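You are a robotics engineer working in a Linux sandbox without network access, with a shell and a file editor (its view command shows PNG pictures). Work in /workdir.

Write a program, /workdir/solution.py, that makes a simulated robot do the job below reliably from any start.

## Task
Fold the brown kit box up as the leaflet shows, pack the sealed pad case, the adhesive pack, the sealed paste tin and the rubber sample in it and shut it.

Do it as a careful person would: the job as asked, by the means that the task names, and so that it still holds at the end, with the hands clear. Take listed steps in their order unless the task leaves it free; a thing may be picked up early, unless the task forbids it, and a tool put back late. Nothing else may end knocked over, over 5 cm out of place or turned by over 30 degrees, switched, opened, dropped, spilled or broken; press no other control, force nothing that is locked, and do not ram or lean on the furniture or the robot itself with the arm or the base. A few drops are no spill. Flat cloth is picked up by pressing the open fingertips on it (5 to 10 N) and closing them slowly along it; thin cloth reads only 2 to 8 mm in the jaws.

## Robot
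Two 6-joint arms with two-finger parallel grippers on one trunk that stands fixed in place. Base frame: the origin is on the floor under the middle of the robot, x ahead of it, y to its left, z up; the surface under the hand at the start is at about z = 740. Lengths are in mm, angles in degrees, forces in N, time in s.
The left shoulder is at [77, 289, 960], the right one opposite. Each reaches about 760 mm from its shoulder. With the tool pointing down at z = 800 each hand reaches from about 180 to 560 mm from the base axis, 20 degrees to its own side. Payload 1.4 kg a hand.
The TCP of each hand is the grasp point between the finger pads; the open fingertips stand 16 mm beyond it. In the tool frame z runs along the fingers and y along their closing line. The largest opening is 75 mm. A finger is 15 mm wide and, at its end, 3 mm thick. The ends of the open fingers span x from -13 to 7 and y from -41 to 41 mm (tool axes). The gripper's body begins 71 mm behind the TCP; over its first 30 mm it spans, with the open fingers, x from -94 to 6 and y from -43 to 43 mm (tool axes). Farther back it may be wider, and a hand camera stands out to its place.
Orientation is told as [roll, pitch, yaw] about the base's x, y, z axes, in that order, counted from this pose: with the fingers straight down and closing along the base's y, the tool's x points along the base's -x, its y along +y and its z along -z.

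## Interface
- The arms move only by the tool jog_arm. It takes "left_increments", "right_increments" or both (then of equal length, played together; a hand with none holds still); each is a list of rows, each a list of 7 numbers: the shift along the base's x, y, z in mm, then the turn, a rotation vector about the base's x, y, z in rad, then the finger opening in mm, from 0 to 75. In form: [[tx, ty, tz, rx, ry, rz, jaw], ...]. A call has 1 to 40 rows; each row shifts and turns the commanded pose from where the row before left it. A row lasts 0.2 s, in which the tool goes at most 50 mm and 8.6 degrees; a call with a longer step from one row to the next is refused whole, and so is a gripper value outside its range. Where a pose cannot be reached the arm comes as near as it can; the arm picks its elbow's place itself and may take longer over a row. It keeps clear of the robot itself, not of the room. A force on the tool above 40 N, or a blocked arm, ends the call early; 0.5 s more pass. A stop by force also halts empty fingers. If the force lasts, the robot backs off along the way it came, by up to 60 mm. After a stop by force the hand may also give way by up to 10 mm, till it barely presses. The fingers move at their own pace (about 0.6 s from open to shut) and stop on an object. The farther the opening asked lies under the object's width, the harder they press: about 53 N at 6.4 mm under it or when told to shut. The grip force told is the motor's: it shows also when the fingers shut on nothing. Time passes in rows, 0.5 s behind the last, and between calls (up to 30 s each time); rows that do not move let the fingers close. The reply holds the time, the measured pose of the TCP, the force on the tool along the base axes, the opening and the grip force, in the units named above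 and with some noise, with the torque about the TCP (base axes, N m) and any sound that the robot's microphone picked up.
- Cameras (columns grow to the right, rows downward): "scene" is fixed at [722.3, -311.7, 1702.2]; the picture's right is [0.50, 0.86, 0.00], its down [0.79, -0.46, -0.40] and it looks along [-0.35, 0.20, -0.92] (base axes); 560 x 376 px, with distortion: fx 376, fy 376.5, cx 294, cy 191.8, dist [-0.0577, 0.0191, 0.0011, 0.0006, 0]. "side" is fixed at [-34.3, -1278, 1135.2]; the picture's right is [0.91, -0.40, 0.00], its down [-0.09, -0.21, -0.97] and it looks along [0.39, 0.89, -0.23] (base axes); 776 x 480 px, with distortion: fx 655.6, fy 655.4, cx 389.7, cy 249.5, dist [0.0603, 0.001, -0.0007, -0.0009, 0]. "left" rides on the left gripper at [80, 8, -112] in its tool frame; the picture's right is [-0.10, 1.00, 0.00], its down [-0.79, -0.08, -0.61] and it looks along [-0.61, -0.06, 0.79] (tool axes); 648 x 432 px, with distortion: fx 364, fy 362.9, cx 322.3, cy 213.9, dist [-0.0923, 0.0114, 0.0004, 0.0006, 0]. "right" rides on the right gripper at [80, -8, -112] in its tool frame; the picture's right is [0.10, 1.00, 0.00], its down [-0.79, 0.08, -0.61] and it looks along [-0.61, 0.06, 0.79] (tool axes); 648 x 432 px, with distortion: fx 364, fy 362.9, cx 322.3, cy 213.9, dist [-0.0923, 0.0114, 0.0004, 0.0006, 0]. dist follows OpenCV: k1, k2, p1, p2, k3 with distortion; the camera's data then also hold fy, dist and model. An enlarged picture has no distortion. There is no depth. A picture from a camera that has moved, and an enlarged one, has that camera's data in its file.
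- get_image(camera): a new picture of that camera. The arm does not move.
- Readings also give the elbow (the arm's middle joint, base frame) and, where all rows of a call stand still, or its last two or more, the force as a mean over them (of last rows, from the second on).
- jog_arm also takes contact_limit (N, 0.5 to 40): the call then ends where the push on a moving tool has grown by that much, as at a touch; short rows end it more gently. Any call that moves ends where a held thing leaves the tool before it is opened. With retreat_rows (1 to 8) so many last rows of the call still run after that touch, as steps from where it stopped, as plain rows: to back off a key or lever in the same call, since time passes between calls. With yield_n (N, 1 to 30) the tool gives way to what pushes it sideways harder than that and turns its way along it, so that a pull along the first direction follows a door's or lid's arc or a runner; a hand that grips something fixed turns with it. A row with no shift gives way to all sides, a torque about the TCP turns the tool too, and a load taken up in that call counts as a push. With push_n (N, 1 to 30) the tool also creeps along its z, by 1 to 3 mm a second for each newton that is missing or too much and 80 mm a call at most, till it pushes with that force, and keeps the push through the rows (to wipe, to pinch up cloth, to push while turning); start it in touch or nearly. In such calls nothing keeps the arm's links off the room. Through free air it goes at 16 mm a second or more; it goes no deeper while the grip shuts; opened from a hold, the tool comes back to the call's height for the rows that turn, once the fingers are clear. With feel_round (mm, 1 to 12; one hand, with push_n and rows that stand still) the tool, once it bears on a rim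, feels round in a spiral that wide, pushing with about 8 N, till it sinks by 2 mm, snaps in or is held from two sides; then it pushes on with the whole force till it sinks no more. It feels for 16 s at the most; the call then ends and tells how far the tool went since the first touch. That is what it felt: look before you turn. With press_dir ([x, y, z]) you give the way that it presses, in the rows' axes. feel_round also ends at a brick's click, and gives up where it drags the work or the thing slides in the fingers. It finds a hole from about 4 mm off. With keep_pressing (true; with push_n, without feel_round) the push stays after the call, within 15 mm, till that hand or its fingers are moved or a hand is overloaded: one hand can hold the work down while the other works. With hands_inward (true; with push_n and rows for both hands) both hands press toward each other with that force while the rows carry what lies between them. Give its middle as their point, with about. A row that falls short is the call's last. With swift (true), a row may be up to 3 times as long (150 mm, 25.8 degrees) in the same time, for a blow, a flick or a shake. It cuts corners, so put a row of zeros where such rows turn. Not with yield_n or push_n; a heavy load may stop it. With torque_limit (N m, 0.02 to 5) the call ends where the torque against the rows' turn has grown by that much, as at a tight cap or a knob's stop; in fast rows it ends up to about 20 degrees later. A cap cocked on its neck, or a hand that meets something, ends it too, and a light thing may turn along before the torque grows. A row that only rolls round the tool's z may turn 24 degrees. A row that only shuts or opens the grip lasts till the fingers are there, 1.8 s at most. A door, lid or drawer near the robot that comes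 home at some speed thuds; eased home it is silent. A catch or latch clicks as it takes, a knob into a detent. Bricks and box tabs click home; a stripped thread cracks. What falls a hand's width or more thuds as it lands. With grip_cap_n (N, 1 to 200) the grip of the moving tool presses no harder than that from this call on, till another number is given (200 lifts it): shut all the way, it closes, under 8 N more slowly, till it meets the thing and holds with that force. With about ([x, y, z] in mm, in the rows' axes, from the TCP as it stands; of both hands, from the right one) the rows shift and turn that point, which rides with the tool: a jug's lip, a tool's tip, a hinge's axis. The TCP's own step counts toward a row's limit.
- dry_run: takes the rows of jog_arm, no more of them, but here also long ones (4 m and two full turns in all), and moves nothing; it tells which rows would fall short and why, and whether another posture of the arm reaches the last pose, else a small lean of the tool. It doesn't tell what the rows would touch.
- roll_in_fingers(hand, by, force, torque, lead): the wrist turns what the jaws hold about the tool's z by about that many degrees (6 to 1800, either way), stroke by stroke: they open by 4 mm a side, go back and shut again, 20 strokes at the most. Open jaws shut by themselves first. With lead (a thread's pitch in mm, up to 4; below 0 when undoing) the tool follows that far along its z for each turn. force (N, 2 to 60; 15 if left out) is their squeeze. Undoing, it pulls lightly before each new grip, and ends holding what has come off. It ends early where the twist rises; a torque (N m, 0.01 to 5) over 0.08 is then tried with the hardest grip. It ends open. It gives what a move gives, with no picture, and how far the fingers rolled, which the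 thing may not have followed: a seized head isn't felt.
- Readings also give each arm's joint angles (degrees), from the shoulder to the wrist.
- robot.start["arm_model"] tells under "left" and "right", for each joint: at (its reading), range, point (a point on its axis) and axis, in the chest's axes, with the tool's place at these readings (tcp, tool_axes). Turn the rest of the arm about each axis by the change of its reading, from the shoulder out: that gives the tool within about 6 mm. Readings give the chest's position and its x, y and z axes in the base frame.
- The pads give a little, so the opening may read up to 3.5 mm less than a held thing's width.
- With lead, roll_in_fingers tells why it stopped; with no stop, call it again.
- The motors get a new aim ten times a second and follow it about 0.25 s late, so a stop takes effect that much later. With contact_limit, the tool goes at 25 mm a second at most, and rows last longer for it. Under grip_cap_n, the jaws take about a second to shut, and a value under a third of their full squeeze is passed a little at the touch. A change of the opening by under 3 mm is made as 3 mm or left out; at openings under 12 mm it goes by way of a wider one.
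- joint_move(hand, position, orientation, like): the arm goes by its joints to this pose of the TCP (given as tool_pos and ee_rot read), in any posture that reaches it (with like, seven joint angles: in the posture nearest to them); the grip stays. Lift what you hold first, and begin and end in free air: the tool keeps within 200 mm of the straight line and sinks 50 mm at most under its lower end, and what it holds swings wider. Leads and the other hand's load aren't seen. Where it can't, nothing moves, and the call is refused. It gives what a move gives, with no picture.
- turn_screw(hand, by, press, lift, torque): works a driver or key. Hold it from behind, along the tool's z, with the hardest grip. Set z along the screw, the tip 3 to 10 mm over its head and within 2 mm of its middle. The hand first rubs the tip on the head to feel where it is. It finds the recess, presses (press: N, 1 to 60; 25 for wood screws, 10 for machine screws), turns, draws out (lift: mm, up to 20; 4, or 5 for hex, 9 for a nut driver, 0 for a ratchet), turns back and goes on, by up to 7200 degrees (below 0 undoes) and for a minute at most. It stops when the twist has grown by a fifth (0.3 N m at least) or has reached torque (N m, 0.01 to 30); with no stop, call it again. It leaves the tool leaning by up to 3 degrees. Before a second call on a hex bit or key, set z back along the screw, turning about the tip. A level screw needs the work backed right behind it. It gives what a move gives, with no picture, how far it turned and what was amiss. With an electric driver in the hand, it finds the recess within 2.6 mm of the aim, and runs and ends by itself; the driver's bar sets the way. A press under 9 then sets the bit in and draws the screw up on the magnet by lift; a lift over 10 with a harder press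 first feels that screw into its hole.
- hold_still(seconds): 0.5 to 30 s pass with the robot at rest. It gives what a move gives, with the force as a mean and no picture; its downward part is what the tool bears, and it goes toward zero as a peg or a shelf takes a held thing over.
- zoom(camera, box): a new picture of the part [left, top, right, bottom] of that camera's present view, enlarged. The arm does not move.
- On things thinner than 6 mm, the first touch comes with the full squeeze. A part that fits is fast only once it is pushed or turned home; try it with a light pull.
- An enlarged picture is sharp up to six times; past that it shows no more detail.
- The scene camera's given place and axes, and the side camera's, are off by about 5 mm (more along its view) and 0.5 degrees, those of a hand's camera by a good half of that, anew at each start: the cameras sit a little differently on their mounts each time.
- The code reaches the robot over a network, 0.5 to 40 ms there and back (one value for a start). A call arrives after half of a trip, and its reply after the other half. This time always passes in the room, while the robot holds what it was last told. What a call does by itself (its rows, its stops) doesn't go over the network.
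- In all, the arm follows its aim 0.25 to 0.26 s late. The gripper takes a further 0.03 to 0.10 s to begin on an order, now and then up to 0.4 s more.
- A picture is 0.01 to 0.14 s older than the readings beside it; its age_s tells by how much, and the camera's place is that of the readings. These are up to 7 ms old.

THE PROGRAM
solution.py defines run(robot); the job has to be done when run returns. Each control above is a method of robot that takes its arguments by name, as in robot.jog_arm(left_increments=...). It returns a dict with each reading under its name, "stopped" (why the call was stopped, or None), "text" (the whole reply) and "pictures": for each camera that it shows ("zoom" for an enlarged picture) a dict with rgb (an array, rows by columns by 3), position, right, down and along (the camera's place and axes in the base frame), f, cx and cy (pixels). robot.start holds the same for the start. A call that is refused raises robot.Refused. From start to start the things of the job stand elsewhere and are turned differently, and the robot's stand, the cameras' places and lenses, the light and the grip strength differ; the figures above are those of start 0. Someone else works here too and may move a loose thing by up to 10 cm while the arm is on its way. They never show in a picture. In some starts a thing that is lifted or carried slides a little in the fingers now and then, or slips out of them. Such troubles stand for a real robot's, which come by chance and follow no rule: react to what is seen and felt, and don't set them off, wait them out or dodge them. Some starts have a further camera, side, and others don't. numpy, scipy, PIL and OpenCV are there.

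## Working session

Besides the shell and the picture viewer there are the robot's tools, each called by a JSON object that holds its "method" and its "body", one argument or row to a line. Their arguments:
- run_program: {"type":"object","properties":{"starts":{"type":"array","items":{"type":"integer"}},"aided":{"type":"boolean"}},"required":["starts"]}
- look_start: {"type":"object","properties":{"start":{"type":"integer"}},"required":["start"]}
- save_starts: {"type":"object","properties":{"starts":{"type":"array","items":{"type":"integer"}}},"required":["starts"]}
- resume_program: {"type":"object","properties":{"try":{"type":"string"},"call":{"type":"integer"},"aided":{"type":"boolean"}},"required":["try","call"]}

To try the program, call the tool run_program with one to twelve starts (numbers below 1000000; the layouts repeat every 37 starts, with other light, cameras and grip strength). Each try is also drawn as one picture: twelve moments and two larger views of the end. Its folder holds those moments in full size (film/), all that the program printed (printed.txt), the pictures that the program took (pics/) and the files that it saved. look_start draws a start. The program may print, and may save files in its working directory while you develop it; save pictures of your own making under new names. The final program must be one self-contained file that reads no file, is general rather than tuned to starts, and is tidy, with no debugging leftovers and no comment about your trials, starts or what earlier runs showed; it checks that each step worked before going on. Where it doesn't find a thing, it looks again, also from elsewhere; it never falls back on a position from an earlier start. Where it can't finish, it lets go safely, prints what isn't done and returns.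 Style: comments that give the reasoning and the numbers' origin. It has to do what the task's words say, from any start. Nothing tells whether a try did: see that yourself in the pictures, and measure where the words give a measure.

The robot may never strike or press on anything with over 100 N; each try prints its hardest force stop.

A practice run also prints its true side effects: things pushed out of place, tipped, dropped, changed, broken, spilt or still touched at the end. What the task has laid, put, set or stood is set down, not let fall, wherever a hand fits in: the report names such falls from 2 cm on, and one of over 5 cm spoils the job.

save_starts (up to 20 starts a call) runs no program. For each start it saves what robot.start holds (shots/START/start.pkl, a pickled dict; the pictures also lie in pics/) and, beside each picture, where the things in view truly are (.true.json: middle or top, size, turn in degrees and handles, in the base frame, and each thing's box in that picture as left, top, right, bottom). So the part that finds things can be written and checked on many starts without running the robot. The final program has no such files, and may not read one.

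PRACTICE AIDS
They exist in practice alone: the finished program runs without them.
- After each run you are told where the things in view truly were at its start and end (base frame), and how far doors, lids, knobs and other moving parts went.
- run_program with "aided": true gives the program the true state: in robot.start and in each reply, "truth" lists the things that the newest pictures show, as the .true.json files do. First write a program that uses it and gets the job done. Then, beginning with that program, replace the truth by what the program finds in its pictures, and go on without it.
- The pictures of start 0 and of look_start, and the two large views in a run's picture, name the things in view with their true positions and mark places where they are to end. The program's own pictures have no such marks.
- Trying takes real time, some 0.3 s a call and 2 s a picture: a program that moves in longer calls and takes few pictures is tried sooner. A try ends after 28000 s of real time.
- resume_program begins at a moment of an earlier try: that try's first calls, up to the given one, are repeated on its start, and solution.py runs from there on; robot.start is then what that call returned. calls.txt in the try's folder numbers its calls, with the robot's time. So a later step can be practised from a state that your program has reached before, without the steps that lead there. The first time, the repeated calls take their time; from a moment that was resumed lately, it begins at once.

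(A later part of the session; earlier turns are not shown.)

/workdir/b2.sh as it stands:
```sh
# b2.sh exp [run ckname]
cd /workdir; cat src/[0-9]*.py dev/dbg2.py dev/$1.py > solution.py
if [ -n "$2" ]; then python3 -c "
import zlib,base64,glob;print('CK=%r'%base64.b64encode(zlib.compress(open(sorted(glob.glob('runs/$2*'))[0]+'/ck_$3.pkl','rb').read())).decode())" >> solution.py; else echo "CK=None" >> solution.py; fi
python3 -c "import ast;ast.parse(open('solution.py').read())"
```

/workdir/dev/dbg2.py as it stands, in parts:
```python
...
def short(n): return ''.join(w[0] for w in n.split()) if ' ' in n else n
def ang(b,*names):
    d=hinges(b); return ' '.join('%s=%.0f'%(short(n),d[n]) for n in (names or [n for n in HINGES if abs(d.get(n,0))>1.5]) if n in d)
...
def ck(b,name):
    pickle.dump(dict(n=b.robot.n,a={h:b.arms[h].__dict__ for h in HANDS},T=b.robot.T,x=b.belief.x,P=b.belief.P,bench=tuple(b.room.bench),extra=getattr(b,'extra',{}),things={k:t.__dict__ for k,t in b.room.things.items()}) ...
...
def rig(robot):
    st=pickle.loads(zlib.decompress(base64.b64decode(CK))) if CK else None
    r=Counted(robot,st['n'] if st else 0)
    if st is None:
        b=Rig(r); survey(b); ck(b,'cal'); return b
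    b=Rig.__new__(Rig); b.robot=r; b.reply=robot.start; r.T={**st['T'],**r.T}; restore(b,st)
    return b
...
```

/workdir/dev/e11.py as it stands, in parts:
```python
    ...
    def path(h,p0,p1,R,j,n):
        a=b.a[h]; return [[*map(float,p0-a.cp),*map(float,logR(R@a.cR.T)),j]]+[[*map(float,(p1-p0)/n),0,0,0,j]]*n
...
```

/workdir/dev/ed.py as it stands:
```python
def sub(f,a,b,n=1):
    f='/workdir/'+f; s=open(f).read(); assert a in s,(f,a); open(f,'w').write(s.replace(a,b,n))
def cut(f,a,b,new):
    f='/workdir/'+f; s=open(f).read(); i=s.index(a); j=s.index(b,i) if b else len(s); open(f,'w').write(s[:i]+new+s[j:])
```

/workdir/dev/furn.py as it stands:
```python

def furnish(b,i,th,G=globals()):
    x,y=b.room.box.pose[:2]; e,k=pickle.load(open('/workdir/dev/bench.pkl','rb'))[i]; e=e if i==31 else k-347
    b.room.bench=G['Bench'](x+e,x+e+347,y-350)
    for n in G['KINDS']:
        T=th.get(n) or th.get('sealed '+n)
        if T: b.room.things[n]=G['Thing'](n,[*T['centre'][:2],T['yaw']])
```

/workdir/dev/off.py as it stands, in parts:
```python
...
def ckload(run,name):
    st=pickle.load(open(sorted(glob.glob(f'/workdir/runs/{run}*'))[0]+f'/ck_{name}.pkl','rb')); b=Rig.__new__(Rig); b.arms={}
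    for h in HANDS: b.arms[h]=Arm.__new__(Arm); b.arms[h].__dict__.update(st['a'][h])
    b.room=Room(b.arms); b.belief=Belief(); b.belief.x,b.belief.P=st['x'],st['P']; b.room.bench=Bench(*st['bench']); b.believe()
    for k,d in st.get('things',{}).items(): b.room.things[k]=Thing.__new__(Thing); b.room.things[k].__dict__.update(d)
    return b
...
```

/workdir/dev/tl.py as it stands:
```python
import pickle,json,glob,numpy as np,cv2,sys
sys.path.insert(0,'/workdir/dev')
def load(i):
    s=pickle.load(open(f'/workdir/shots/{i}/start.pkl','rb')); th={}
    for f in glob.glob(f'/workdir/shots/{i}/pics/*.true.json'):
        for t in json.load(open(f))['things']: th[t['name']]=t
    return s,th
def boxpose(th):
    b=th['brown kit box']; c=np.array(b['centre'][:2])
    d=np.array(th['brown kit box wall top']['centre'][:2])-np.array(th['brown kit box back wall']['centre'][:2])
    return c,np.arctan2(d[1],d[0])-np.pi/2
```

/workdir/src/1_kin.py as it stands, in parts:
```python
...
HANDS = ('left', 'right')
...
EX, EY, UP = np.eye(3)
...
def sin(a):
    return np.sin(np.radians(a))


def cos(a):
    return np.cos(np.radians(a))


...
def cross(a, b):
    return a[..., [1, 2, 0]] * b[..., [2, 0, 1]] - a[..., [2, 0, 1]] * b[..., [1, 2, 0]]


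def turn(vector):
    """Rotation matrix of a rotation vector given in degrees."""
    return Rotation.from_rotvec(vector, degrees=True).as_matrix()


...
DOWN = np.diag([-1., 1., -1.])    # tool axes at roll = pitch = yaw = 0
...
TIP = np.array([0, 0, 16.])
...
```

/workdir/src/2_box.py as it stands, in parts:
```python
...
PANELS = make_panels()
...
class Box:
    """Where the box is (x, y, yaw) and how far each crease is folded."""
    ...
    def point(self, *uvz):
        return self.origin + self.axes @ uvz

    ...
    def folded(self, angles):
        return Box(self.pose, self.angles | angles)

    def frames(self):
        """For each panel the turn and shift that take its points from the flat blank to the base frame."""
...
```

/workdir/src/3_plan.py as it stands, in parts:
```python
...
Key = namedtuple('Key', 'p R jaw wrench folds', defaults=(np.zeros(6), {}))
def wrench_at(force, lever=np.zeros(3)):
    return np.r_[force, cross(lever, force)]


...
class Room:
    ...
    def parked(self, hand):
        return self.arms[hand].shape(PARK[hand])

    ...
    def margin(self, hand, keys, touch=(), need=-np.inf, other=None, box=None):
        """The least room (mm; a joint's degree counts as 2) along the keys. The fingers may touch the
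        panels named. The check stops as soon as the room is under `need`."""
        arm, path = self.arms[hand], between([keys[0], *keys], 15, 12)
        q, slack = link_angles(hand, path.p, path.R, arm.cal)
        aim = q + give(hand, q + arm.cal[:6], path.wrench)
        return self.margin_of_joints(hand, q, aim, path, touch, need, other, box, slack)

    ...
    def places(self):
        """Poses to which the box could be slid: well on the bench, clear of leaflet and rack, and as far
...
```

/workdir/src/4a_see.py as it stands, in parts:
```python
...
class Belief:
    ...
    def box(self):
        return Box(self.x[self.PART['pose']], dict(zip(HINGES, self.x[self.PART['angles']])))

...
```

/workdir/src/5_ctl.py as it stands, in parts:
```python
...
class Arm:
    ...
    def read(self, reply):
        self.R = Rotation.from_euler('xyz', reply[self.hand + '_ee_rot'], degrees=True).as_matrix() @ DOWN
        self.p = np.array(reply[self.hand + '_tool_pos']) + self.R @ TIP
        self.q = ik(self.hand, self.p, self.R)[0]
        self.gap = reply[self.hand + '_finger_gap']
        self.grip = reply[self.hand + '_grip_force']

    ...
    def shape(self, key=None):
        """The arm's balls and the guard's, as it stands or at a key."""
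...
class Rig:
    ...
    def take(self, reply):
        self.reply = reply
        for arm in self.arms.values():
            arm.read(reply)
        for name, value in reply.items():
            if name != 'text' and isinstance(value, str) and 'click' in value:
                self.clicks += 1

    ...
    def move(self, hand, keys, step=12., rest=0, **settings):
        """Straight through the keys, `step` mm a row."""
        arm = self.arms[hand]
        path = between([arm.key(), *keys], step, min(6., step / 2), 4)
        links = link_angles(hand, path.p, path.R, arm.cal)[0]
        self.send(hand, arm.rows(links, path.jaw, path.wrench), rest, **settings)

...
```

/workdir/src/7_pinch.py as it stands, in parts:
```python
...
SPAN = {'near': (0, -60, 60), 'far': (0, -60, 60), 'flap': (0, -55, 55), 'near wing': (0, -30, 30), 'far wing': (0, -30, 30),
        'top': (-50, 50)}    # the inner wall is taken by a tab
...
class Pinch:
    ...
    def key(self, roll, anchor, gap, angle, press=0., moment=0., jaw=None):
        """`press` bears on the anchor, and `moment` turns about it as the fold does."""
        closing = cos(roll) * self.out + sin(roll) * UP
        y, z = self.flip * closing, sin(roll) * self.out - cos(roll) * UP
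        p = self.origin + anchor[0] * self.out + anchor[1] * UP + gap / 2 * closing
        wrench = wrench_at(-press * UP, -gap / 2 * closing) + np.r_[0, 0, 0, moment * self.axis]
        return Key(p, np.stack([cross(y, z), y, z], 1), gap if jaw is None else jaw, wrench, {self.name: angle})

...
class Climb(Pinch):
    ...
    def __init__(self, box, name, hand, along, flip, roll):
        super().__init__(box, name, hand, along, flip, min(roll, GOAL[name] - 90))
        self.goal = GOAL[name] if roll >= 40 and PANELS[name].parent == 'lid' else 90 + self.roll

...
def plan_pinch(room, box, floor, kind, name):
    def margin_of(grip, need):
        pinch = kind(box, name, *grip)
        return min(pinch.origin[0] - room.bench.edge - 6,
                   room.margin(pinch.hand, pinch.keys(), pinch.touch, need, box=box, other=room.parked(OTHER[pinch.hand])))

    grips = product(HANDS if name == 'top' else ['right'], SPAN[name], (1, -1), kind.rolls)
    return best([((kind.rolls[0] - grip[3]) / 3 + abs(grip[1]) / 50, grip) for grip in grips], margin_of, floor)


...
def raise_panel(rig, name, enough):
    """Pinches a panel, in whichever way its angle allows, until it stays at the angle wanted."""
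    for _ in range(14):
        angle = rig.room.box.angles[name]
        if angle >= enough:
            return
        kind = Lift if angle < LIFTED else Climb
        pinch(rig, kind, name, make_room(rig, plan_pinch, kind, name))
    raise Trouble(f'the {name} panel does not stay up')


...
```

{"method": "resume_program", "body": {
  "try": "079_start33",
  "call": 266,
  "aided": true
}}

```text
start 33: the program ran to its end; ended at 564 s after 25 calls; force stops 0; side effects: none; picture: runs/081_start33/film.png
truly, at the start (base frame, mm): brown kit box middle [395.0, -208.0, 741.0], turned 160.0 degrees; sealed pad case middle [507.0, 35.0, 749.0], turned 76.0 degrees; brown kit box inside top [395.0, -210.0, 743.0], turned 160.0 degrees; adhesive pack middle [636.0, 83.0, 750.0], turned -141.0 degrees; sealed paste tin middle [348.0, 70.0, 749.0], turned -6.0 degrees; rubber sample middle [280.0, 130.0, 749.0], turned 110.0 degrees; brown kit box right side middle [284.0, -168.0, 741.0], turned to -0.0 degrees (shut 90.0, open 0.0); brown kit box front wall middle [434.0, -102.0, 741.0], turned to -0.0 degrees (shut 90.0, open 0.0); brown kit box right front ear middle [323.0, -62.0, 741.0], turned to -0.0 degrees (shut 90.0, open 0.0); brown kit box wall top middle [445.0, -74.0, 741.0], turned to -0.0 degrees (shut 90.0, open 0.0); brown kit box back wall middle [357.0, -315.0, 741.0], turned to -0.0 degrees (shut 90.0, open 0.0); brown kit box inner wall middle [455.0, -46.0, 741.0], turned to -0.0 degrees (shut 90.0, open 0.0); brown kit box right back ear middle [246.0, -273.0, 741.0], turned to 0.0 degrees (shut 90.0, open 0.0); brown kit box left side middle [506.0, -249.0, 741.0], turned to 0.0 degrees (shut 90.0, open 0.0);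 brown kit box left front ear middle [545.0, -143.0, 741.0], turned to -0.0 degrees (shut 90.0, open 0.0); brown kit box left back ear middle [468.0, -354.0, 741.0], turned to 0.0 degrees (shut 90.0, open 0.0)
truly, at the end (base frame, mm): brown kit box middle [378.0, -189.0, 741.0], turned 170.0 degrees; sealed pad case middle [507.0, 35.0, 749.0], turned 76.0 degrees; brown kit box inside top [377.0, -191.0, 743.0], turned 170.0 degrees; adhesive pack middle [636.0, 83.0, 750.0], turned -141.0 degrees; sealed paste tin middle [348.0, 70.0, 749.0], turned -6.0 degrees; rubber sample middle [280.0, 130.0, 749.0], turned 110.0 degrees; brown kit box wall top middle [392.0, -107.0, 795.0], turned to 89.8 degrees (shut 90.0, open 0.0); brown kit box inner wall middle [392.0, -111.0, 768.0], turned to 89.4 degrees (shut 90.0, open 0.0); brown kit box front wall middle [393.0, -104.0, 768.0], turned to 89.5 degrees (shut 90.0, open 0.0); brown kit box right front ear middle [331.0, -96.0, 768.0], turned to 89.6 degrees (shut 90.0, open 0.0); brown kit box left side middle [468.0, -206.0, 768.0], turned to 89.3 degrees (shut 90.0, open 0.0); brown kit box right side middle [287.0, -173.0, 768.0], turned to 89.3 degrees (shut 90.0, open 0.0); brown kit box left back ear middle [424.0, -288.0, 768.0], turned to 79.7 degrees (shut 90.0, open 0.0); brown kit box right back ear middle [298.0, -268.0, 768.0], turned to 72.9 degrees (shut 90.0, open 0.0); brown kit box back wall middle [357.0, -301.0, 742.0], turned to 0.1 degrees (shut 90.0, open 0.0); box leaflet middle [697.0, -220.0, 873.0], turned -90.0 degrees
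truly, parts that move: brown kit box right side turns from 90 (shut) to 0 (open) degrees: -0 at the start, -0 to 89.3 on the way, 89.3 at the end; brown kit box front wall turns from 90 (shut) to 0 (open) degrees: -0 at the start, -0 to 90.5 on the way, 89.5 at the end; brown kit box right front ear turns from 90 (shut) to 0 (open) degrees: -0 at the start, -0 to 90.4 on the way, 89.6 at the end; brown kit box wall top turns from 90 (shut) to 0 (open) degrees: -0 at the start, -0 to 89.8 on the way, 89.8 at the end; brown kit box back wall turns from 90 (shut) to 0 (open) degrees: -0 at the start, -0 to 0.6 on the way, 0.1 at the end; brown kit box inner wall turns from 90 (shut) to 0 (open) degrees: -0 at the start, -0 to 102.9 on the way, 89.4 at the end; brown kit box right back ear turns from 90 (shut) to 0 (open) degrees: 0 at the start, 0 to 72.9 on the way, 72.9 at the end; brown kit box left side turns from 90 (shut) to 0 (open) degrees: 0 at the start, 0 to 89.3 on the way, 89.3 at the end
CK latched 273
0 89.6,77.6,101.4,88.6,88.6 [ 1.4 85.5 64. ] -2.0 []
   SOUND heard click, click 510.7
1 89.9,81.0,98.2,88.8,88.8 [ 0.5 84.5 54.7] 8.5 ['heard: click, click']
2 89.9,81.0,98.1,88.8,88.8 [-0.2 84.4 54.3] 13.2 []
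3 90.1,81.0,98.1,88.8,88.8 [-0.3 84.  53.8] 18.2 []
4 90.5,85.3,93.9,89.0,89.0 [-0.2 83.3 52.9] 20.5 []
5 90.5,88.3,90.9,89.2,89.2 [-0.2 82.9 52.1] 24.7 []
6 90.5,89.0,90.2,89.2,89.2 [-1.8 82.2 50.4] 27.6 []
7 90.5,89.2,90.0,89.2,89.2 [-2.9 80.4 46.8] 30.7 []
8 90.5,89.5,89.7,89.2,89.2 [-3.3 80.7 46.4] 35.0 []
90.5,89.8,89.4,89.3,89.3 []
off 89.5,89.8,89.4,89.3,89.3
89.5,89.8,89.4,89.3,89.3
CK front 291
```

```bash
cd /workdir
cat dev/off.py | cut -c1-220; cat src/4b_things.py
```

```text
import sys,pickle,glob,json,time
for f in sorted(glob.glob('/workdir/src/[0-9]*.py')): exec(compile(open(f).read(),f,'exec'))
np.set_printoptions(precision=1,suppress=True,linewidth=200)
exec(open('/workdir/dev/tl.py').read())
class FR:
    def __init__(s,st): s.start=st
def setpose(a,key):
    q=link_angles(a.hand,key.p,key.R,a.cal)[0]; a.q=a.goal=q; a.aim=q+give(a.hand,q,key.wrench); a.jaw=key.jaw; a.p,a.R=fk(a.hand,q)[:2]; a.sent=(a.p,a.R)
exec(open('/workdir/dev/furn.py').read())
def fake(i):
    s,th=load(i); c,y=boxpose(th); b=Rig(FR(s)); b.room.box=Box([*c,wrap(np.degrees(y))]); furnish(b,i,th)
    for h in HANDS: setpose(b.arms[h],PARK[h])
    return b
def overlay(bel,pic,fit=None):
    eye,axes=bel.camera(pic); e=visible_edges(bel.box(),eye); q=pic.pixels(e.point,eye,axes)
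    im=((np.exp(pic.logs)-12)*(.6+.4*pic.free[...,None])).clip(0,255).astype(np.uint8)[...,::-1].copy()
    for (x,y),w,o in zip(q,e.wide,e.outline): cv2.circle(im,(int(x*8),int(y*8)),9,(0,0,255) if w else (255,0,255) if o else (255,80,0),-1,cv2.LINE_AA,3)
    return im
def sheet(ims,cols,w=480):
    ims=[cv2.resize(a,(w,w*2//3),interpolation=cv2.INTER_AREA) for a in ims]
    while len(ims)%cols: ims.append(ims[0]*0)
    cv2.imwrite('/tmp/m.png',np.vstack([np.hstack(ims[i:i+cols]) for i in range(0,len(ims),cols)]))
import zlib,os
def looks(run):
    d=sorted(glob.glob(f'/workdir/runs/{run}*'))[0]; L=pickle.loads(zlib.decompress(open(d+'/looks.pkl','rb').read())); J=[]
    for f in sorted(glob.glob(d+'/pics/*.json'),key=lambda f:int(os.path.basename(f).split('_')[0])):
        if 'true' in f or 'zoom' in f: continue
        j=json.load(open(f)); J.append((f,j))
    out=[]; k=0
    for cam,links,free,x,P,x1,(pos,truth) in L:
        m=[i for i in range(len(J)) if J[i][0].endswith(cam+'.json') and norm(np.array(J[i][1]['position'])-pos)<.08]
        if not m or cam=='scene': out.append(None); continue
        i=next((i for i in m if i>k),m[-1]); k=i; f,j=J[i]
        def make(f=f,j=j,cam=cam,links=links,free=free,x=x,P=P):
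            j=dict(j,rgb=cv2.imread(f[:-4]+'png')[...,::-1]); p=Picture(cam,j); p.links=links; p.free=np.unpackbits(free)[:p.free.size].reshape(p.free.shape).astype(np.float32)
            b=Belief(); b.x,b.P=x.copy(),P.astype(float); return p,b
        out.append((os.path.basename(f)[:-5],make,truth,x1))
    return [o for o in out if o]
def ckload(run,name):
    st=pickle.load(open(sorted(glob.glob(f'/workdir/runs/{run}*'))[0]+f'/ck_{name}.pkl','rb')); b=Rig.__new__(Rig); b.arms={}
    for h in HANDS: b.arms[h]=Arm.__new__(Arm); b.arms[h].__dict__.update(st['a'][h])
    b.room=Room(b.arms); b.belief=Belief(); b.belief.x,b.belief.P=st['x'],st['P']; b.room.bench=Bench(*st['bench']); b.believe()
    for k,d in st.get('things',{}).items(): b.room.things[k]=Thing.__new__(Thing); b.room.things[k].__dict__.update(d)
    return b
def JT(hand,q):
    p,R,P,A=fk(hand,q); return np.concatenate([cross(A,p-R@TIP-P)/1000,A],-1)


# ---------------------------------------------------------------- seeing the things and the bench

# Sizes as measured in pictures. A hue is the direction of (log R/G, log G/B) from the bench's grey,
# and `tint` about half its length; the card lies at 45 degrees, between the tin and the pack.
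Kind = namedtuple('Kind', 'size round hue leeway tint')
KINDS = {'pad case': Kind((62, 46, 18), False, 223, 25, .13), 'adhesive pack': Kind((75, 32, 20), False, 82, 20, .3),
         'paste tin': Kind((46, 46, 19), True, 2, 20, .22), 'rubber sample': Kind((40, 40, 18), True, 145, 25, .19)}
COMPASS = np.stack([cos(np.arange(0, 360, 15)), sin(np.arange(0, 360, 15))], 1)


class Thing:
    def __init__(self, name, pose, foot=TABLE):
        self.name, self.pose, self.size = name, np.array(pose, float), np.array(KINDS[name].size, float)
        self.middle = np.array([*pose[:2], foot + self.size[2] / 2])
        self.axes = turn(pose[2] * UP)

    def rim(self, level=0.):
        """Points round its side: at the top for level 1, at the foot for -1."""
        rim = COMPASS if KINDS[self.name].round else COMPASS / np.abs(COMPASS).max(1, keepdims=True)
        return self.middle + np.c_[rim, np.full(len(rim), level)] * self.size / 2 @ self.axes.T

    def distance(self, points):
        local = (points - self.middle) @ self.axes
        out = np.abs(local) - self.size / 2
        if KINDS[self.name].round:
            out = np.stack([norm(local[..., :2]) - self.size[0] / 2, out[..., 2]], -1)
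        return norm(np.maximum(out, 0)) + np.minimum(out.max(-1), 0)


def patches(picture, name):
    """The outlines of the patches that have this thing's colour."""
    kind, colour = KINDS[name], -np.diff(picture.logs)
    grey = (norm(colour) < .15) & (picture.light > np.log(60)) & (picture.free > 0)
    colour = colour - (np.median(colour[grey], 0) if grey.any() else 0)
    like = (np.abs(wrap(atan(colour[..., 1], colour[..., 0]) - kind.hue)) < kind.leeway) & (norm(colour) > kind.tint)
    like = cv2.morphologyEx((like & (picture.free > 0)).astype(np.uint8), cv2.MORPH_CLOSE, np.ones((5, 5)))
    outlines = cv2.findContours(like, cv2.RETR_EXTERNAL, cv2.CHAIN_APPROX_SIMPLE)[0]
    return [outline[:, 0].astype(float) for outline in outlines if cv2.contourArea(outline) > 25]


def on_level(picture, pixel, eye, axes, z):
    ray = axes @ [*((pixel - picture.centre) / picture.f), 1]
    return eye + ray * (z - eye[2]) / min(ray[2], -.05)


def find_thing(picture, eye, axes, name, foot=TABLE):
    """Fits the thing's shape to each patch by how far both reach in 24 directions. Other things of its
    colour, and the thing itself when it is partly hidden, don't fit."""
    best = 1, None
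    for outline in patches(picture, name):
        reach = (outline @ COMPASS.T).max(0) + .5
        middle = on_level(picture, (outline.min(0) + outline.max(0)) / 2, eye, axes, foot + 10)
        pixel_mm = (middle - eye) @ axes[:, 2] / picture.f
        if not 30 < np.ptp(outline, axis=0).max() * pixel_mm < 120 or np.abs(middle[:2] - [430, 0]).max() > 480:
            continue

        def misses(pose):
            thing = Thing(name, pose, foot)
            seen = (np.r_[thing.rim(1), thing.rim(-1)] - eye) @ axes
            miss = ((picture.f * seen[:, :2] / seen[:, 2:] + picture.centre) @ COMPASS.T).max(0) - reach
            return miss - np.clip(miss.mean(), -1, 1)    # blur swells or shrinks a patch by a pixel

        for yaw in [0] if KINDS[name].round else [0, 45, 90, 135]:
            fit = least_squares(misses, [*middle[:2], yaw], diff_step=1e-4, max_nfev=15)
            miss = np.sqrt(np.mean(fit.fun ** 2)) / (.8 + 1 / pixel_mm)
            if miss < best[0]:
                best = miss, Thing(name, fit.x, foot)
    return best[1]


def find_step(views, box, image, xs, ys):
    """The steps in `image` along lines across the bench, as the median over each line, where neither
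    card nor arms cover it."""
    points = np.stack(np.broadcast_arrays(xs[:, None], ys, TABLE), -1)
    bare = np.min(list(box.distances(points).values()), 0) > 12
    steps = []
    for picture, eye, axes in views:
        before, behind = (picture.pixels(points + dx * EX, eye, axes) for dx in (-5, 5))
        seen = bare & (np.minimum(sample(picture.free, before), sample(picture.free, behind)) > .99)
        steps.append(np.where(seen, sample(image(picture), behind) - sample(image(picture), before), np.nan))
    steps = [line[~np.isnan(line)] for line in np.concatenate(steps, 1)]
    return np.array([np.median(line) if len(line) > 10 else 0. for line in steps])


def find_bench(views, box):
    """The bench's edge shows as a step in brightness, and the leaflet's foot, 347 mm behind it, as one
    in colour. Both run across in front of the robot."""
    x, y = box.pose[:2]
    xs = np.arange(x - 215, x - 90, 2)
    edge = np.abs(find_step(views, box, lambda picture: picture.light, xs, np.arange(y - 330, y + 300, 6)))
    foot = find_step(views, box, lambda picture: picture.tan, xs + 347, np.arange(y - 130, y + 130, 4))
    edge = xs[(np.sqrt(edge) + 2 * np.sqrt(foot.clip(0))).argmax()]
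    return Bench(edge, edge + 347, y - 350)
```

```bash
cd /workdir; cat > /tmp/a.py <<'E'
exec(open('/workdir/dev/off.py').read())
b=ckload('081','front'); r=b.room; print(r.box.pose,r.bench,{k:round(v) for k,v in r.box.angles.items()},{k:t.pose for k,t in r.things.items()})
print([p for p in r.places()][:40])
for name in ('far wing','near wing','flap'):
    for kind in (Lift,Climb):
        t=time.time(); box=r.box if kind is Lift else r.box.folded({name:15})
        print(name,kind.__name__,plan_pinch(r,box,-99,kind,name),[ (p.tolist(),plan_pinch(r,Box(p,box.angles),-99,kind,name)) for p in np.array([[400,-100,0],[440,-100,0.]])],round(time.time()-t,1))
E
python3 /tmp/a.py; cat dev/furn.py | cut -c1-200
```

```text
[ 378.3 -186.8   -9.6] Bench(edge=np.float64(253.40211363349124), back=np.float64(600.4021136334912), right=np.float64(-551.3038188115188)) {'front': 89, 'top': 78, 'inner': 101, 'back': 0, 'lid': 0, 'flap': 0, 'near': 89, 'near front ear': 90, 'near back ear': 73, 'near wing': 0, 'far': 90, 'far front ear': 90, 'far back ear': 80, 'far wing': 0} {'paste tin': array([346.5,  70.4,   6.5]), 'pad case': array([504.1,  37.9,  75.1]), 'rubber sample': array([277.2, 131.3, -21.2]), 'adhesive pack': array([633. ,  86.6,  39.7])}
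[array([458.6, -91.8,   0. ]), array([ 458.6, -141.8,    0. ]), array([ 458.6, -191.8,    0. ]), array([438.6, -91.8,   0. ]), array([ 438.6, -141.8,    0. ]), array([ 438.6, -191.8,    0. ]), array([418.6, -91.8,   0. ]), array([ 418.6, -141.8,    0. ]), array([ 418.6, -191.8,    0. ]), array([398.6, -85.9,   0. ]), array([ 398.6, -135.9,    0. ]), array([ 398.6, -185.9,    0. ]), array([378.6, -80. ,   0. ]), array([ 378.6, -130. ,    0. ]), array([ 378.6, -180. ,    0. ]), array([358.6, -51.3,   0. ]), array([ 358.6, -101.3,    0. ]), array([ 358.6, -151.3,    0. ]), array([ 358.6, -201.3,    0. ]), array([338.6, -51.3,   0. ]), array([ 338.6, -101.3,    0. ]), array([ 338.6, -151.3,    0. ]), array([ 338.6, -201.3,    0. ]), array([481.3, -88. , -12. ]), array([ 481.3, -138. ,  -12. ]), array([ 481.3, -188. ,  -12. ]), array([461.3, -82.9, -12. ]), array([ 461.3, -132.9,  -12. ]), array([ 461.3, -182.9,  -12. ]), array([441.3, -79. , -12. ]), array([ 441.3, -129. ,  -12. ]), array([ 441.3, -179. ,  -12. ]), array([421.3, -75.1, -12. ]), array([ 421.3, -125.1,  -12. ]), array([ 421.3, -175.1,  -12. ]), array([401.3, -70.6, -12. ]), array([ 401.3, -120.6,  -12. ]), array([ 401.3, -170.6,  -12. ]), array([381.3, -65.3, -12. ]), array([ 381.3, -115.3,  -12. ])]
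far wing Lift (('right', 0, 1, 40), 8.0) [([400.0, -100.0, 0.0], (('right', 0, 1, 40), 8.0)), ([440.0, -100.0, 0.0], (('right', 0, -1, 40), np.float64(2.9369218658325966)))] 0.2
far wing Climb (('right', 0, 1, 34), 1.0) [([400.0, -100.0, 0.0], (('right', 0, 1, 55), 8.0)), ([440.0, -100.0, 0.0], (('right', 0, -1, 55), np.float64(4.6257177846236495)))] 0.4
near wing Lift (None, -99) [([400.0, -100.0, 0.0], (('right', -30, -1, 40), np.float64(5.8875247968013245))), ([440.0, -100.0, 0.0], (('right', 0, 1, 40), 8.0))] 0.2
near wing Climb (None, -99) [([400.0, -100.0, 0.0], (('right', 0, 1, 40), np.float64(2.7946189098977356))), ([440.0, -100.0, 0.0], (('right', 0, 1, 34), 1.0))] 0.4
flap Lift (None, -99) [([400.0, -100.0, 0.0], (('right', 0, -1, 40), 8.0)), ([440.0, -100.0, 0.0], (('right', 0, -1, 40), 8.0))] 0.1
flap Climb (None, -99) [([400.0, -100.0, 0.0], (('right', 0, -1, 55), 8.0)), ([440.0, -100.0, 0.0], (('right', 0, -1, 55), 8.0))] 0.2

def furnish(b,i,th,G=globals()):
    x,y=b.room.box.pose[:2]; e,k=pickle.load(open('/workdir/dev/bench.pkl','rb'))[i]; e=e if i==31 else k-347
    b.room.bench=G['Bench'](x+e,x+e+347,y-350)
    for n in G['KINDS']:
        T=th.get(n) or th.get('sealed '+n)
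        if T: b.room.things[n]=G['Thing'](n,[*T['centre'][:2],T['yaw']])
```

```bash
cd /workdir; python3 - <<'E'
import sys; sys.path.insert(0,'dev')
from ed import *
sub('src/7_pinch.py',"""    grips = product(HANDS if name == 'top' else ['right'], SPAN[name], (1, -1), kind.rolls)
""","""    rolls = [roll for roll in kind.rolls if roll >= 40 or kind is Lift or PANELS[name].parent != 'lid']
    grips = product(HANDS if name == 'top' else ['right'], SPAN[name], (1, -1), rolls)
""")
sub('src/7_pinch.py',"GOAL[name] if roll >= 40 and PANELS[name].parent == 'lid' else","GOAL[name] if PANELS[name].parent == 'lid' else")
E
cat > dev/z4.py <<'E'
def run(robot):
    b=rig(robot); A=b.arms['right']
    def lag(t):
        k=A.key(); out=[]
        for d in (30,-30): b.move('right',[k._replace(p=k.p+[d,d,30+d/2])],rest=1); b.move('right',[k],rest=1); out.append(A.p-A.sent[0])
        print(t,np.mean(out,0))
    lag('before')
    p,R=A.sent; r=b.robot.joint_move(hand='right',position=(p-R@TIP).tolist(),orientation=Rotation.from_matrix(R@DOWN).as_euler('xyz',degrees=True).tolist()); b.take(r); print(r['text'][:60],r['stopped'],A.p-p,b.robot.t)
    lag('after')
    for n,e in (('far wing',88),('flap',100),('near wing',88)):
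        try: raise_panel(b,n,e)
        except Trouble as t: print(t)
        ck(b,short(n))
    print(ang(b))
E
python3 - <<'E'
import sys; sys.path.insert(0,'/workdir/dev')
from ed import *
sub('/workdir/src/7_pinch.py',"for _ in range(14):","for _ in range(6):")
E
sh b2.sh z4 081 front
```

```text
Traceback (most recent call last):
  File "<stdin>", line 3, in <module>
  File "/workdir/dev/ed.py", line 2, in sub
    f='/workdir/'+f; s=open(f).read(); assert a in s,(f,a); open(f,'w').write(s.replace(a,b,n))
                       ~~~~^^^
FileNotFoundError: [Errno 2] No such file or directory: '/workdir//workdir/src/7_pinch.py'
```

{"method": "resume_program", "body": {
  "try": "081_start33",
  "call": 291,
  "aided": true
}}

```text
start 33: the program ran to its end; ended at 1030 s after 249 calls; force stops 0; side effects: none; picture: runs/082_start33/film.png
truly, at the start (base frame, mm): brown kit box middle [395.0, -208.0, 741.0], turned 160.0 degrees; sealed pad case middle [507.0, 35.0, 749.0], turned 76.0 degrees; brown kit box inside top [395.0, -210.0, 743.0], turned 160.0 degrees; adhesive pack middle [636.0, 83.0, 750.0], turned -141.0 degrees; sealed paste tin middle [348.0, 70.0, 749.0], turned -6.0 degrees; rubber sample middle [280.0, 130.0, 749.0], turned 110.0 degrees; brown kit box right side middle [284.0, -168.0, 741.0], turned to -0.0 degrees (shut 90.0, open 0.0); brown kit box front wall middle [434.0, -102.0, 741.0], turned to -0.0 degrees (shut 90.0, open 0.0); brown kit box right front ear middle [323.0, -62.0, 741.0], turned to -0.0 degrees (shut 90.0, open 0.0); brown kit box wall top middle [445.0, -74.0, 741.0], turned to -0.0 degrees (shut 90.0, open 0.0); brown kit box back wall middle [357.0, -315.0, 741.0], turned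 to -0.0 degrees (shut 90.0, open 0.0); brown kit box inner wall middle [455.0, -46.0, 741.0], turned to -0.0 degrees (shut 90.0, open 0.0); brown kit box right back ear middle [246.0, -273.0, 741.0], turned to 0.0 degrees (shut 90.0, open 0.0); brown kit box left side middle [506.0, -249.0, 741.0], turned to 0.0 degrees (shut 90.0, open 0.0); brown kit box left front ear middle [545.0, -143.0, 741.0], turned to -0.0 degrees (shut 90.0, open 0.0); brown kit box left back ear middle [468.0, -354.0, 741.0], turned to 0.0 degrees (shut 90.0, open 0.0)
truly, at the end (base frame, mm): brown kit box middle [372.0, -152.0, 742.0], turned -177.0 degrees; sealed pad case middle [507.0, 35.0, 749.0], turned 76.0 degrees; brown kit box inside top [372.0, -153.0, 743.0], turned -177.0 degrees; adhesive pack middle [636.0, 83.0, 750.0], turned -141.0 degrees; sealed paste tin middle [348.0, 70.0, 749.0], turned -6.0 degrees; rubber sample middle [280.0, 130.0, 749.0], turned 110.0 degrees; brown kit box lid middle [385.0, -372.0, 741.0], turned to 0.0 degrees (shut 90.0, open 0.0); brown kit box right lid wing middle [301.0, -381.0, 762.0], turned to 99.5 degrees (shut 90.0, open 0.0); brown kit box lid flap middle [389.0, -449.0, 763.0], turned to 102.6 degrees (shut 90.0, open 0.0); brown kit box left lid wing middle [467.0, -371.0, 762.0], turned to 101.9 degrees (shut 90.0, open 0.0); brown kit box back wall middle [378.0, -265.0, 742.0], turned to -0.0 degrees (shut 90.0, open 0.0); brown kit box right back ear middle [314.0, -247.0, 768.0], turned to 72.9 degrees (shut 90.0, open 0.0); brown kit box left back ear middle [440.0, -236.0, 768.0], turned to 79.6 degrees (shut 90.0, open 0.0); brown kit box right side middle [280.0, -157.0, 768.0], turned to 90.0 degrees (shut 90.0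, open 0.0); brown kit box left side middle [463.0, -146.0, 768.0], turned to 89.2 degrees (shut 90.0, open 0.0); bored stopper middle [380.0, -618.0, 762.0], turned -90.0 degrees
truly, parts that move: brown kit box right side turns from 90 (shut) to 0 (open) degrees: -0 at the start, -0 to 90.2 on the way, 90 at the end; brown kit box front wall turns from 90 (shut) to 0 (open) degrees: -0 at the start, -0 to 90.5 on the way, 89.5 at the end; brown kit box right front ear turns from 90 (shut) to 0 (open) degrees: -0 at the start, -0 to 90.4 on the way, 89.6 at the end; brown kit box wall top turns from 90 (shut) to 0 (open) degrees: -0 at the start, -0 to 89.8 on the way, 89.6 at the end; brown kit box back wall turns from 90 (shut) to 0 (open) degrees: -0 at the start, -0.5 to 0.6 on the way, -0 at the end; brown kit box inner wall turns from 90 (shut) to 0 (open) degrees: -0 at the start, -0 to 102.9 on the way, 89.6 at the end; brown kit box right back ear turns from 90 (shut) to 0 (open) degrees: 0 at the start, 0 to 72.9 on the way, 72.9 at the end; brown kit box left side turns from 90 (shut) to 0 (open) degrees: 0 at the start, 0 to 89.3 on the way, 89.2 at the end
4/0/4 75/0/4 => 4 d 0 -1 0 t602
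   look 328 right 0.99 top:78/90~1
   look 330 right 0.99 top:78/90~1
Lift fw ('right', 0, 1, 40) | 58/0/4 58/0/4 46/8/4 44/0/11 44/0/11 75/0/11 => 11 d 1 0 0 t624
Lift fw ('right', 0, 1, 40) | 59/0/11 58/0/11 46/10/11 44/0/54 45/5/30 75/0/25 => 25 d 0 -1 0 t644
   look 362 right 0.76 fw:94/70~5
   look 364 right 0.84 fw:93/70~4
Climb fw ('right', -30, -1, 40) | 60/0/25 60/0/25 2/53/84 2/53/86 2/52/86 2/53/129 22/0/86 36/0/70 60/0/70 60/0/70 => 70 d -12 1 -1 t687
   look 368 right 0.70 top:69/90~4 inner:107/90~4
   look 375 right 0.84 top:69/90~4 inner:108/90~3
shift [ 388. -186.    0.] ('near', 0, 1, 0) | 74/0/89 2/53/90 2/53/90 75/0/90 75/0/90 => 90 d 21 -1 10 t703
   look 395 right 0.99 top:69/90~4
Climb fw ('right', 0, 1, 55) | 60/0/70 60/0/70 2/53/90 2/53/88 2/53/88 2/53/145 22/1/172 36/0/102 60/0/102 60/0/102 => 102 d 10 3 -1 t750
CK fw 395
   look 397 right 0.76 top:69/90~3 inner:108/90~3
   look 404 right 0.85 top:70/90~3 inner:107/90~3
shift [ 417. -142.    0.] ('near', 0, 1, 0) | 74/0/90 2/53/90 2/53/90 75/0/90 75/0/90 => 90 d 19 42 1 t766
Lift flap ('right', 55, -1, 40) | 58/0/0 58/0/0 46/13/0 45/0/16 46/0/16 75/0/16 => 16 d 0 -1 0 t791
Climb flap ('right', 55, -1, 55) | 61/0/16 61/0/16 2/53/85 2/53/87 2/53/87 2/53/145 21/0/172 37/0/103 60/0/103 60/0/103 => 103 d -1 -2 1 t830
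CK flap 437
   look 451 right 0.96 nw:11/15~2
Lift nw ('right', 0, 1, 40) | 60/0/0 60/0/0 49/14/1 47/0/15 48/0/15 75/0/15 => 15 d -1 0 -1 t854
Lift nw ('right', 0, 1, 40) | 59/0/15 59/0/15 44/14/15 42/2/60 42/4/37 75/0/28 => 28 d -1 0 0 t878
   look 467 right 0.82 top:68/90~2 inner:108/90~2
   look 474 right 0.99 top:68/90~2 inner:108/90~2
shift [ 397. -136.    0.] ('near', 0, 1, 0) | 75/0/90 2/53/90 2/53/90 74/0/90 74/0/90 => 90 d -16 8 0 t896
Climb nw ('right', 0, 1, 40) | 58/0/28 58/1/28 2/53/85 2/53/86 2/53/86 2/53/129 21/0/82 36/0/68 60/0/68 60/0/68 => 68 d 12 2 1 t933
   look 495 right 0.76 top:68/90~2 inner:108/90~2
   look 502 right 0.93 top:68/90~2 inner:108/90~2
shift [ 357. -151.    0.] ('far', 0, 1, 0) | 74/0/89 2/53/89 2/53/89 75/0/89 75/0/89 => 89 d -53 -12 0 t953
Climb nw ('right', 0, 1, 45) | 60/0/68 60/0/68 2/53/90 2/53/89 2/53/88 2/52/136 22/0/88 36/0/73 60/0/73 60/0/73 => 73 d 13 0 2 t994
Climb nw ('right', 0, 1, 40) | 60/0/73 60/0/73 2/53/90 2/54/90 2/53/90 2/53/130 22/0/172 36/0/100 60/0/100 60/0/100 => 100 d 2 -1 1 t1030
CK nw 540
front=90 top=90 inner=90 flap=103 near=90 nfe=90 nbe=73 nw=100 far=89 ffe=90 fbe=80 fw=102
```

```bash
cd /workdir; head -6 runs/082*/printed.txt | cut -c1-200
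```

```text
before [-2.7  0.1 -9.9]
time_s: 571.5
left_tool_pos: [262.7, 347.8, 946.0]
left_ee_r None [-1.7 -1.3 -2. ] 571.5
after [-1.3 -1.4 -1.7]
   look 314 right 0.98 top:78/90~1
```

View /workdir/runs/082_start33/film/11_1030s.png

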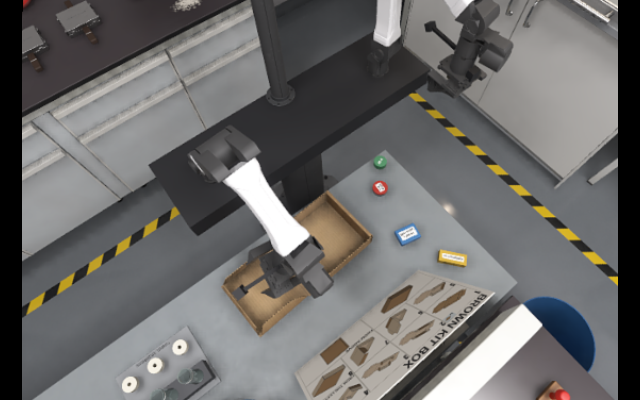

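```bash
cd /workdir
cat > src/9b_lid.py <<'E'


# ---------------------------------------------------------------- the lid

LID = 163.    # from its crease to the flap's


def across(box, flip, roll, lean=0.):
    """Tool axes with the fingers closing along v. A roll tips the hand toward the lid, a lean away from the robot."""
    turned = turn(roll * box.axes[:, 0]) @ turn(lean * box.axes[:, 1])
    y, z = turned @ box.axes[:, 1], -turned @ UP
    return np.stack([flip * cross(y, z), flip * y, z], 1)


def lid_key(box, flip, lean, back, lid, roll, force, off=0., drag=0., radius=135.):
    """The shut fingers push on the lid's outside. While they are steeper than the lid, its end rests on them."""
    folds = {'back': back, 'lid': lid}
    R, t = box.folded(folds).frames()['lid']
    steeper = max(90 - roll - back - lid + 10, 0)
    off += (LID - radius) * sin(steeper) / cos(steeper) + 2.5 * abs(sin(back + lid + roll))
    return Key(t + R @ [0, PANELS['lid'].pivot[1] - radius, -off], across(box, flip, roll, lean), 0,
               wrench_at(R @ [0, -drag, force]), folds)


def tilt_keys(box, along, lean, tilt):
    """Over the front wall, astride it, shut on it, and tipped about its foot, which lifts the lid's end."""
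    R, p, foot = across(box, 1, 0, lean), box.point(along, 83.2, 24), box.point(along, 88, 0)
    tip = turn(-tilt * box.axes[:, 0])
    return [Key(p + 60 * UP, R, 50), Key(p, R, 50), Key(p, R, 5, wrench_at(-4 * UP)),
            Key(foot + tip @ (p - foot), tip @ R, 5, wrench_at(-3 * UP) - np.r_[0, 0, 0, 140 * box.axes[:, 0]])]


def raise_keys(box, flip, lean, roll, tilt):
    """Down behind the lifted end of the lid, under it, round past the upright, and back."""
    start = np.degrees(np.arcsin((391 * sin(tilt) - 15) / 216))
    under = lid_key(box, flip, lean, start, 0, roll, 0, 8)
    behind = under._replace(p=under.p - 55 * box.axes[:, 1])
    keys = [behind._replace(p=behind.p + 60 * UP), behind, under]
    keys += [lid_key(box, flip, lean, back, 8, roll, 1.6) for back in np.linspace(start, 88, 5)]
    keys += [lid_key(box, flip, lean, 90, lid, roll, 2.5) for lid in (15, 30)]
    return keys + [lid_key(box, flip, lean, back, 12, roll, force, off) for back, force, off in ((85, 1, 0), (65, .5, 0), (48, 0, 0), (48, 0, 25))]


def shut_keys(box, flip, lean, roll):
    back, lid = box.angles['back'], box.angles['lid']
    keys = [lid_key(box, flip, lean, back, lid, roll, 0, off) for off in (30, 0)]
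    keys += [lid_key(box, flip, lean, (back + 90) / 2, lid + 8, roll, 1), lid_key(box, flip, lean, 90, lid + 15, roll, 2, drag=-.5)]
    keys += [lid_key(box, flip, lean, 90, angle, np.interp(angle, [30, 90], [roll, 10]), 2.5, drag=angle / 60) for angle in (45, 60, 70, 80, 88)]
    return keys + [lid_key(box, flip, lean, 90, 90, 10, force, drag=force / 4) for force in (8, 15)]


def stop_keys(box, lean):
    """The shut fingers stand against the front wall, high up, so that the box can neither slide nor tip."""
    R, p = across(box, 1, -35, lean), box.point(0, 90, 40)
    return [Key(p - 50 * R[:, 2], R, 0), Key(p, R, 0)]
E
cat > /tmp/a.py <<'E'
exec(open('/workdir/dev/off.py').read())
b=ckload('082','nw'); r=b.room; box=r.box; print(box.pose,{k:round(v) for k,v in box.angles.items()})
def w(): k=min(r.why,key=r.why.get); return k
T=('lid','back','flap')
for g in product((1,-1),(0,-15,15),(40,30),(12,20)):
    m=r.margin('right',raise_keys(box,*g),T,other=r.parked('left')); print(g,round(m),w(),end='; ')
print()
for g in product((0,),(0,-15),(12,20)):
    m=r.margin('left',tilt_keys(box,*g),('front','top','inner','near front ear','far front ear','floor'),other=r.parked('right')); print(g,round(m),w(),end='; ')
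print()
bx=box.folded({'back':48,'lid':12})
for g in product((1,-1),(0,-15),(45,35)):
    m=r.margin('right',shut_keys(bx,*g),T,other=b.arms['left'].shape(stop_keys(bx,0)[1]),box=bx); print(g,round(m),w(),end='; ')
for l in (0,-15): print(r.margin('left',stop_keys(bx,l),('front','top'),box=bx,other=r.parked('right')),w())
E
python3 /tmp/a.py
```

```text
[ 369.5 -149.2    3.7] {'front': 89, 'top': 68, 'inner': 108, 'back': 0, 'lid': 0, 'flap': 102, 'near': 90, 'near front ear': 90, 'near back ear': 73, 'near wing': 99, 'far': 90, 'far front ear': 90, 'far back ear': 79, 'far wing': 105}
(1, 0, 40, 12) -34 clutter; (1, 0, 40, 20) -42 joints; (1, 0, 30, 12) -25 clutter; (1, 0, 30, 20) -16 joints; (1, -15, 40, 12) -41 clutter; (1, -15, 40, 20) -9 clutter; (1, -15, 30, 12) -26 clutter; (1, -15, 30, 20) -2 clutter; (1, 15, 40, 12) -70 joints; (1, 15, 40, 20) -82 joints; (1, 15, 30, 12) -58 joints; (1, 15, 30, 20) -71 joints; (-1, 0, 40, 12) -121 joints; (-1, 0, 40, 20) -121 joints; (-1, 0, 30, 12) -131 joints; (-1, 0, 30, 20) -131 joints; (-1, -15, 40, 12) -132 joints; (-1, -15, 40, 20) -132 joints; (-1, -15, 30, 12) -132 joints; (-1, -15, 30, 20) -132 joints; (-1, 15, 40, 12) -96 joints; (-1, 15, 40, 20) -96 joints; (-1, 15, 30, 12) -114 joints; (-1, 15, 30, 20) -114 joints; 
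(0, 0, 12) 13 reach; (0, 0, 20) 13 reach; (0, -15, 12) 28 platform; (0, -15, 20) 26 platform; 
(1, 0, 45) -8 joints; (1, 0, 35) 8 joints; (1, -15, 45) 23 arm; (1, -15, 35) 23 arm; (-1, 0, 45) -127 joints; (-1, 0, 35) -125 joints; (-1, -15, 45) -130 joints; (-1, -15, 35) -131 joints; 9.852412981714249 inner
8.571402089407613 inner
```

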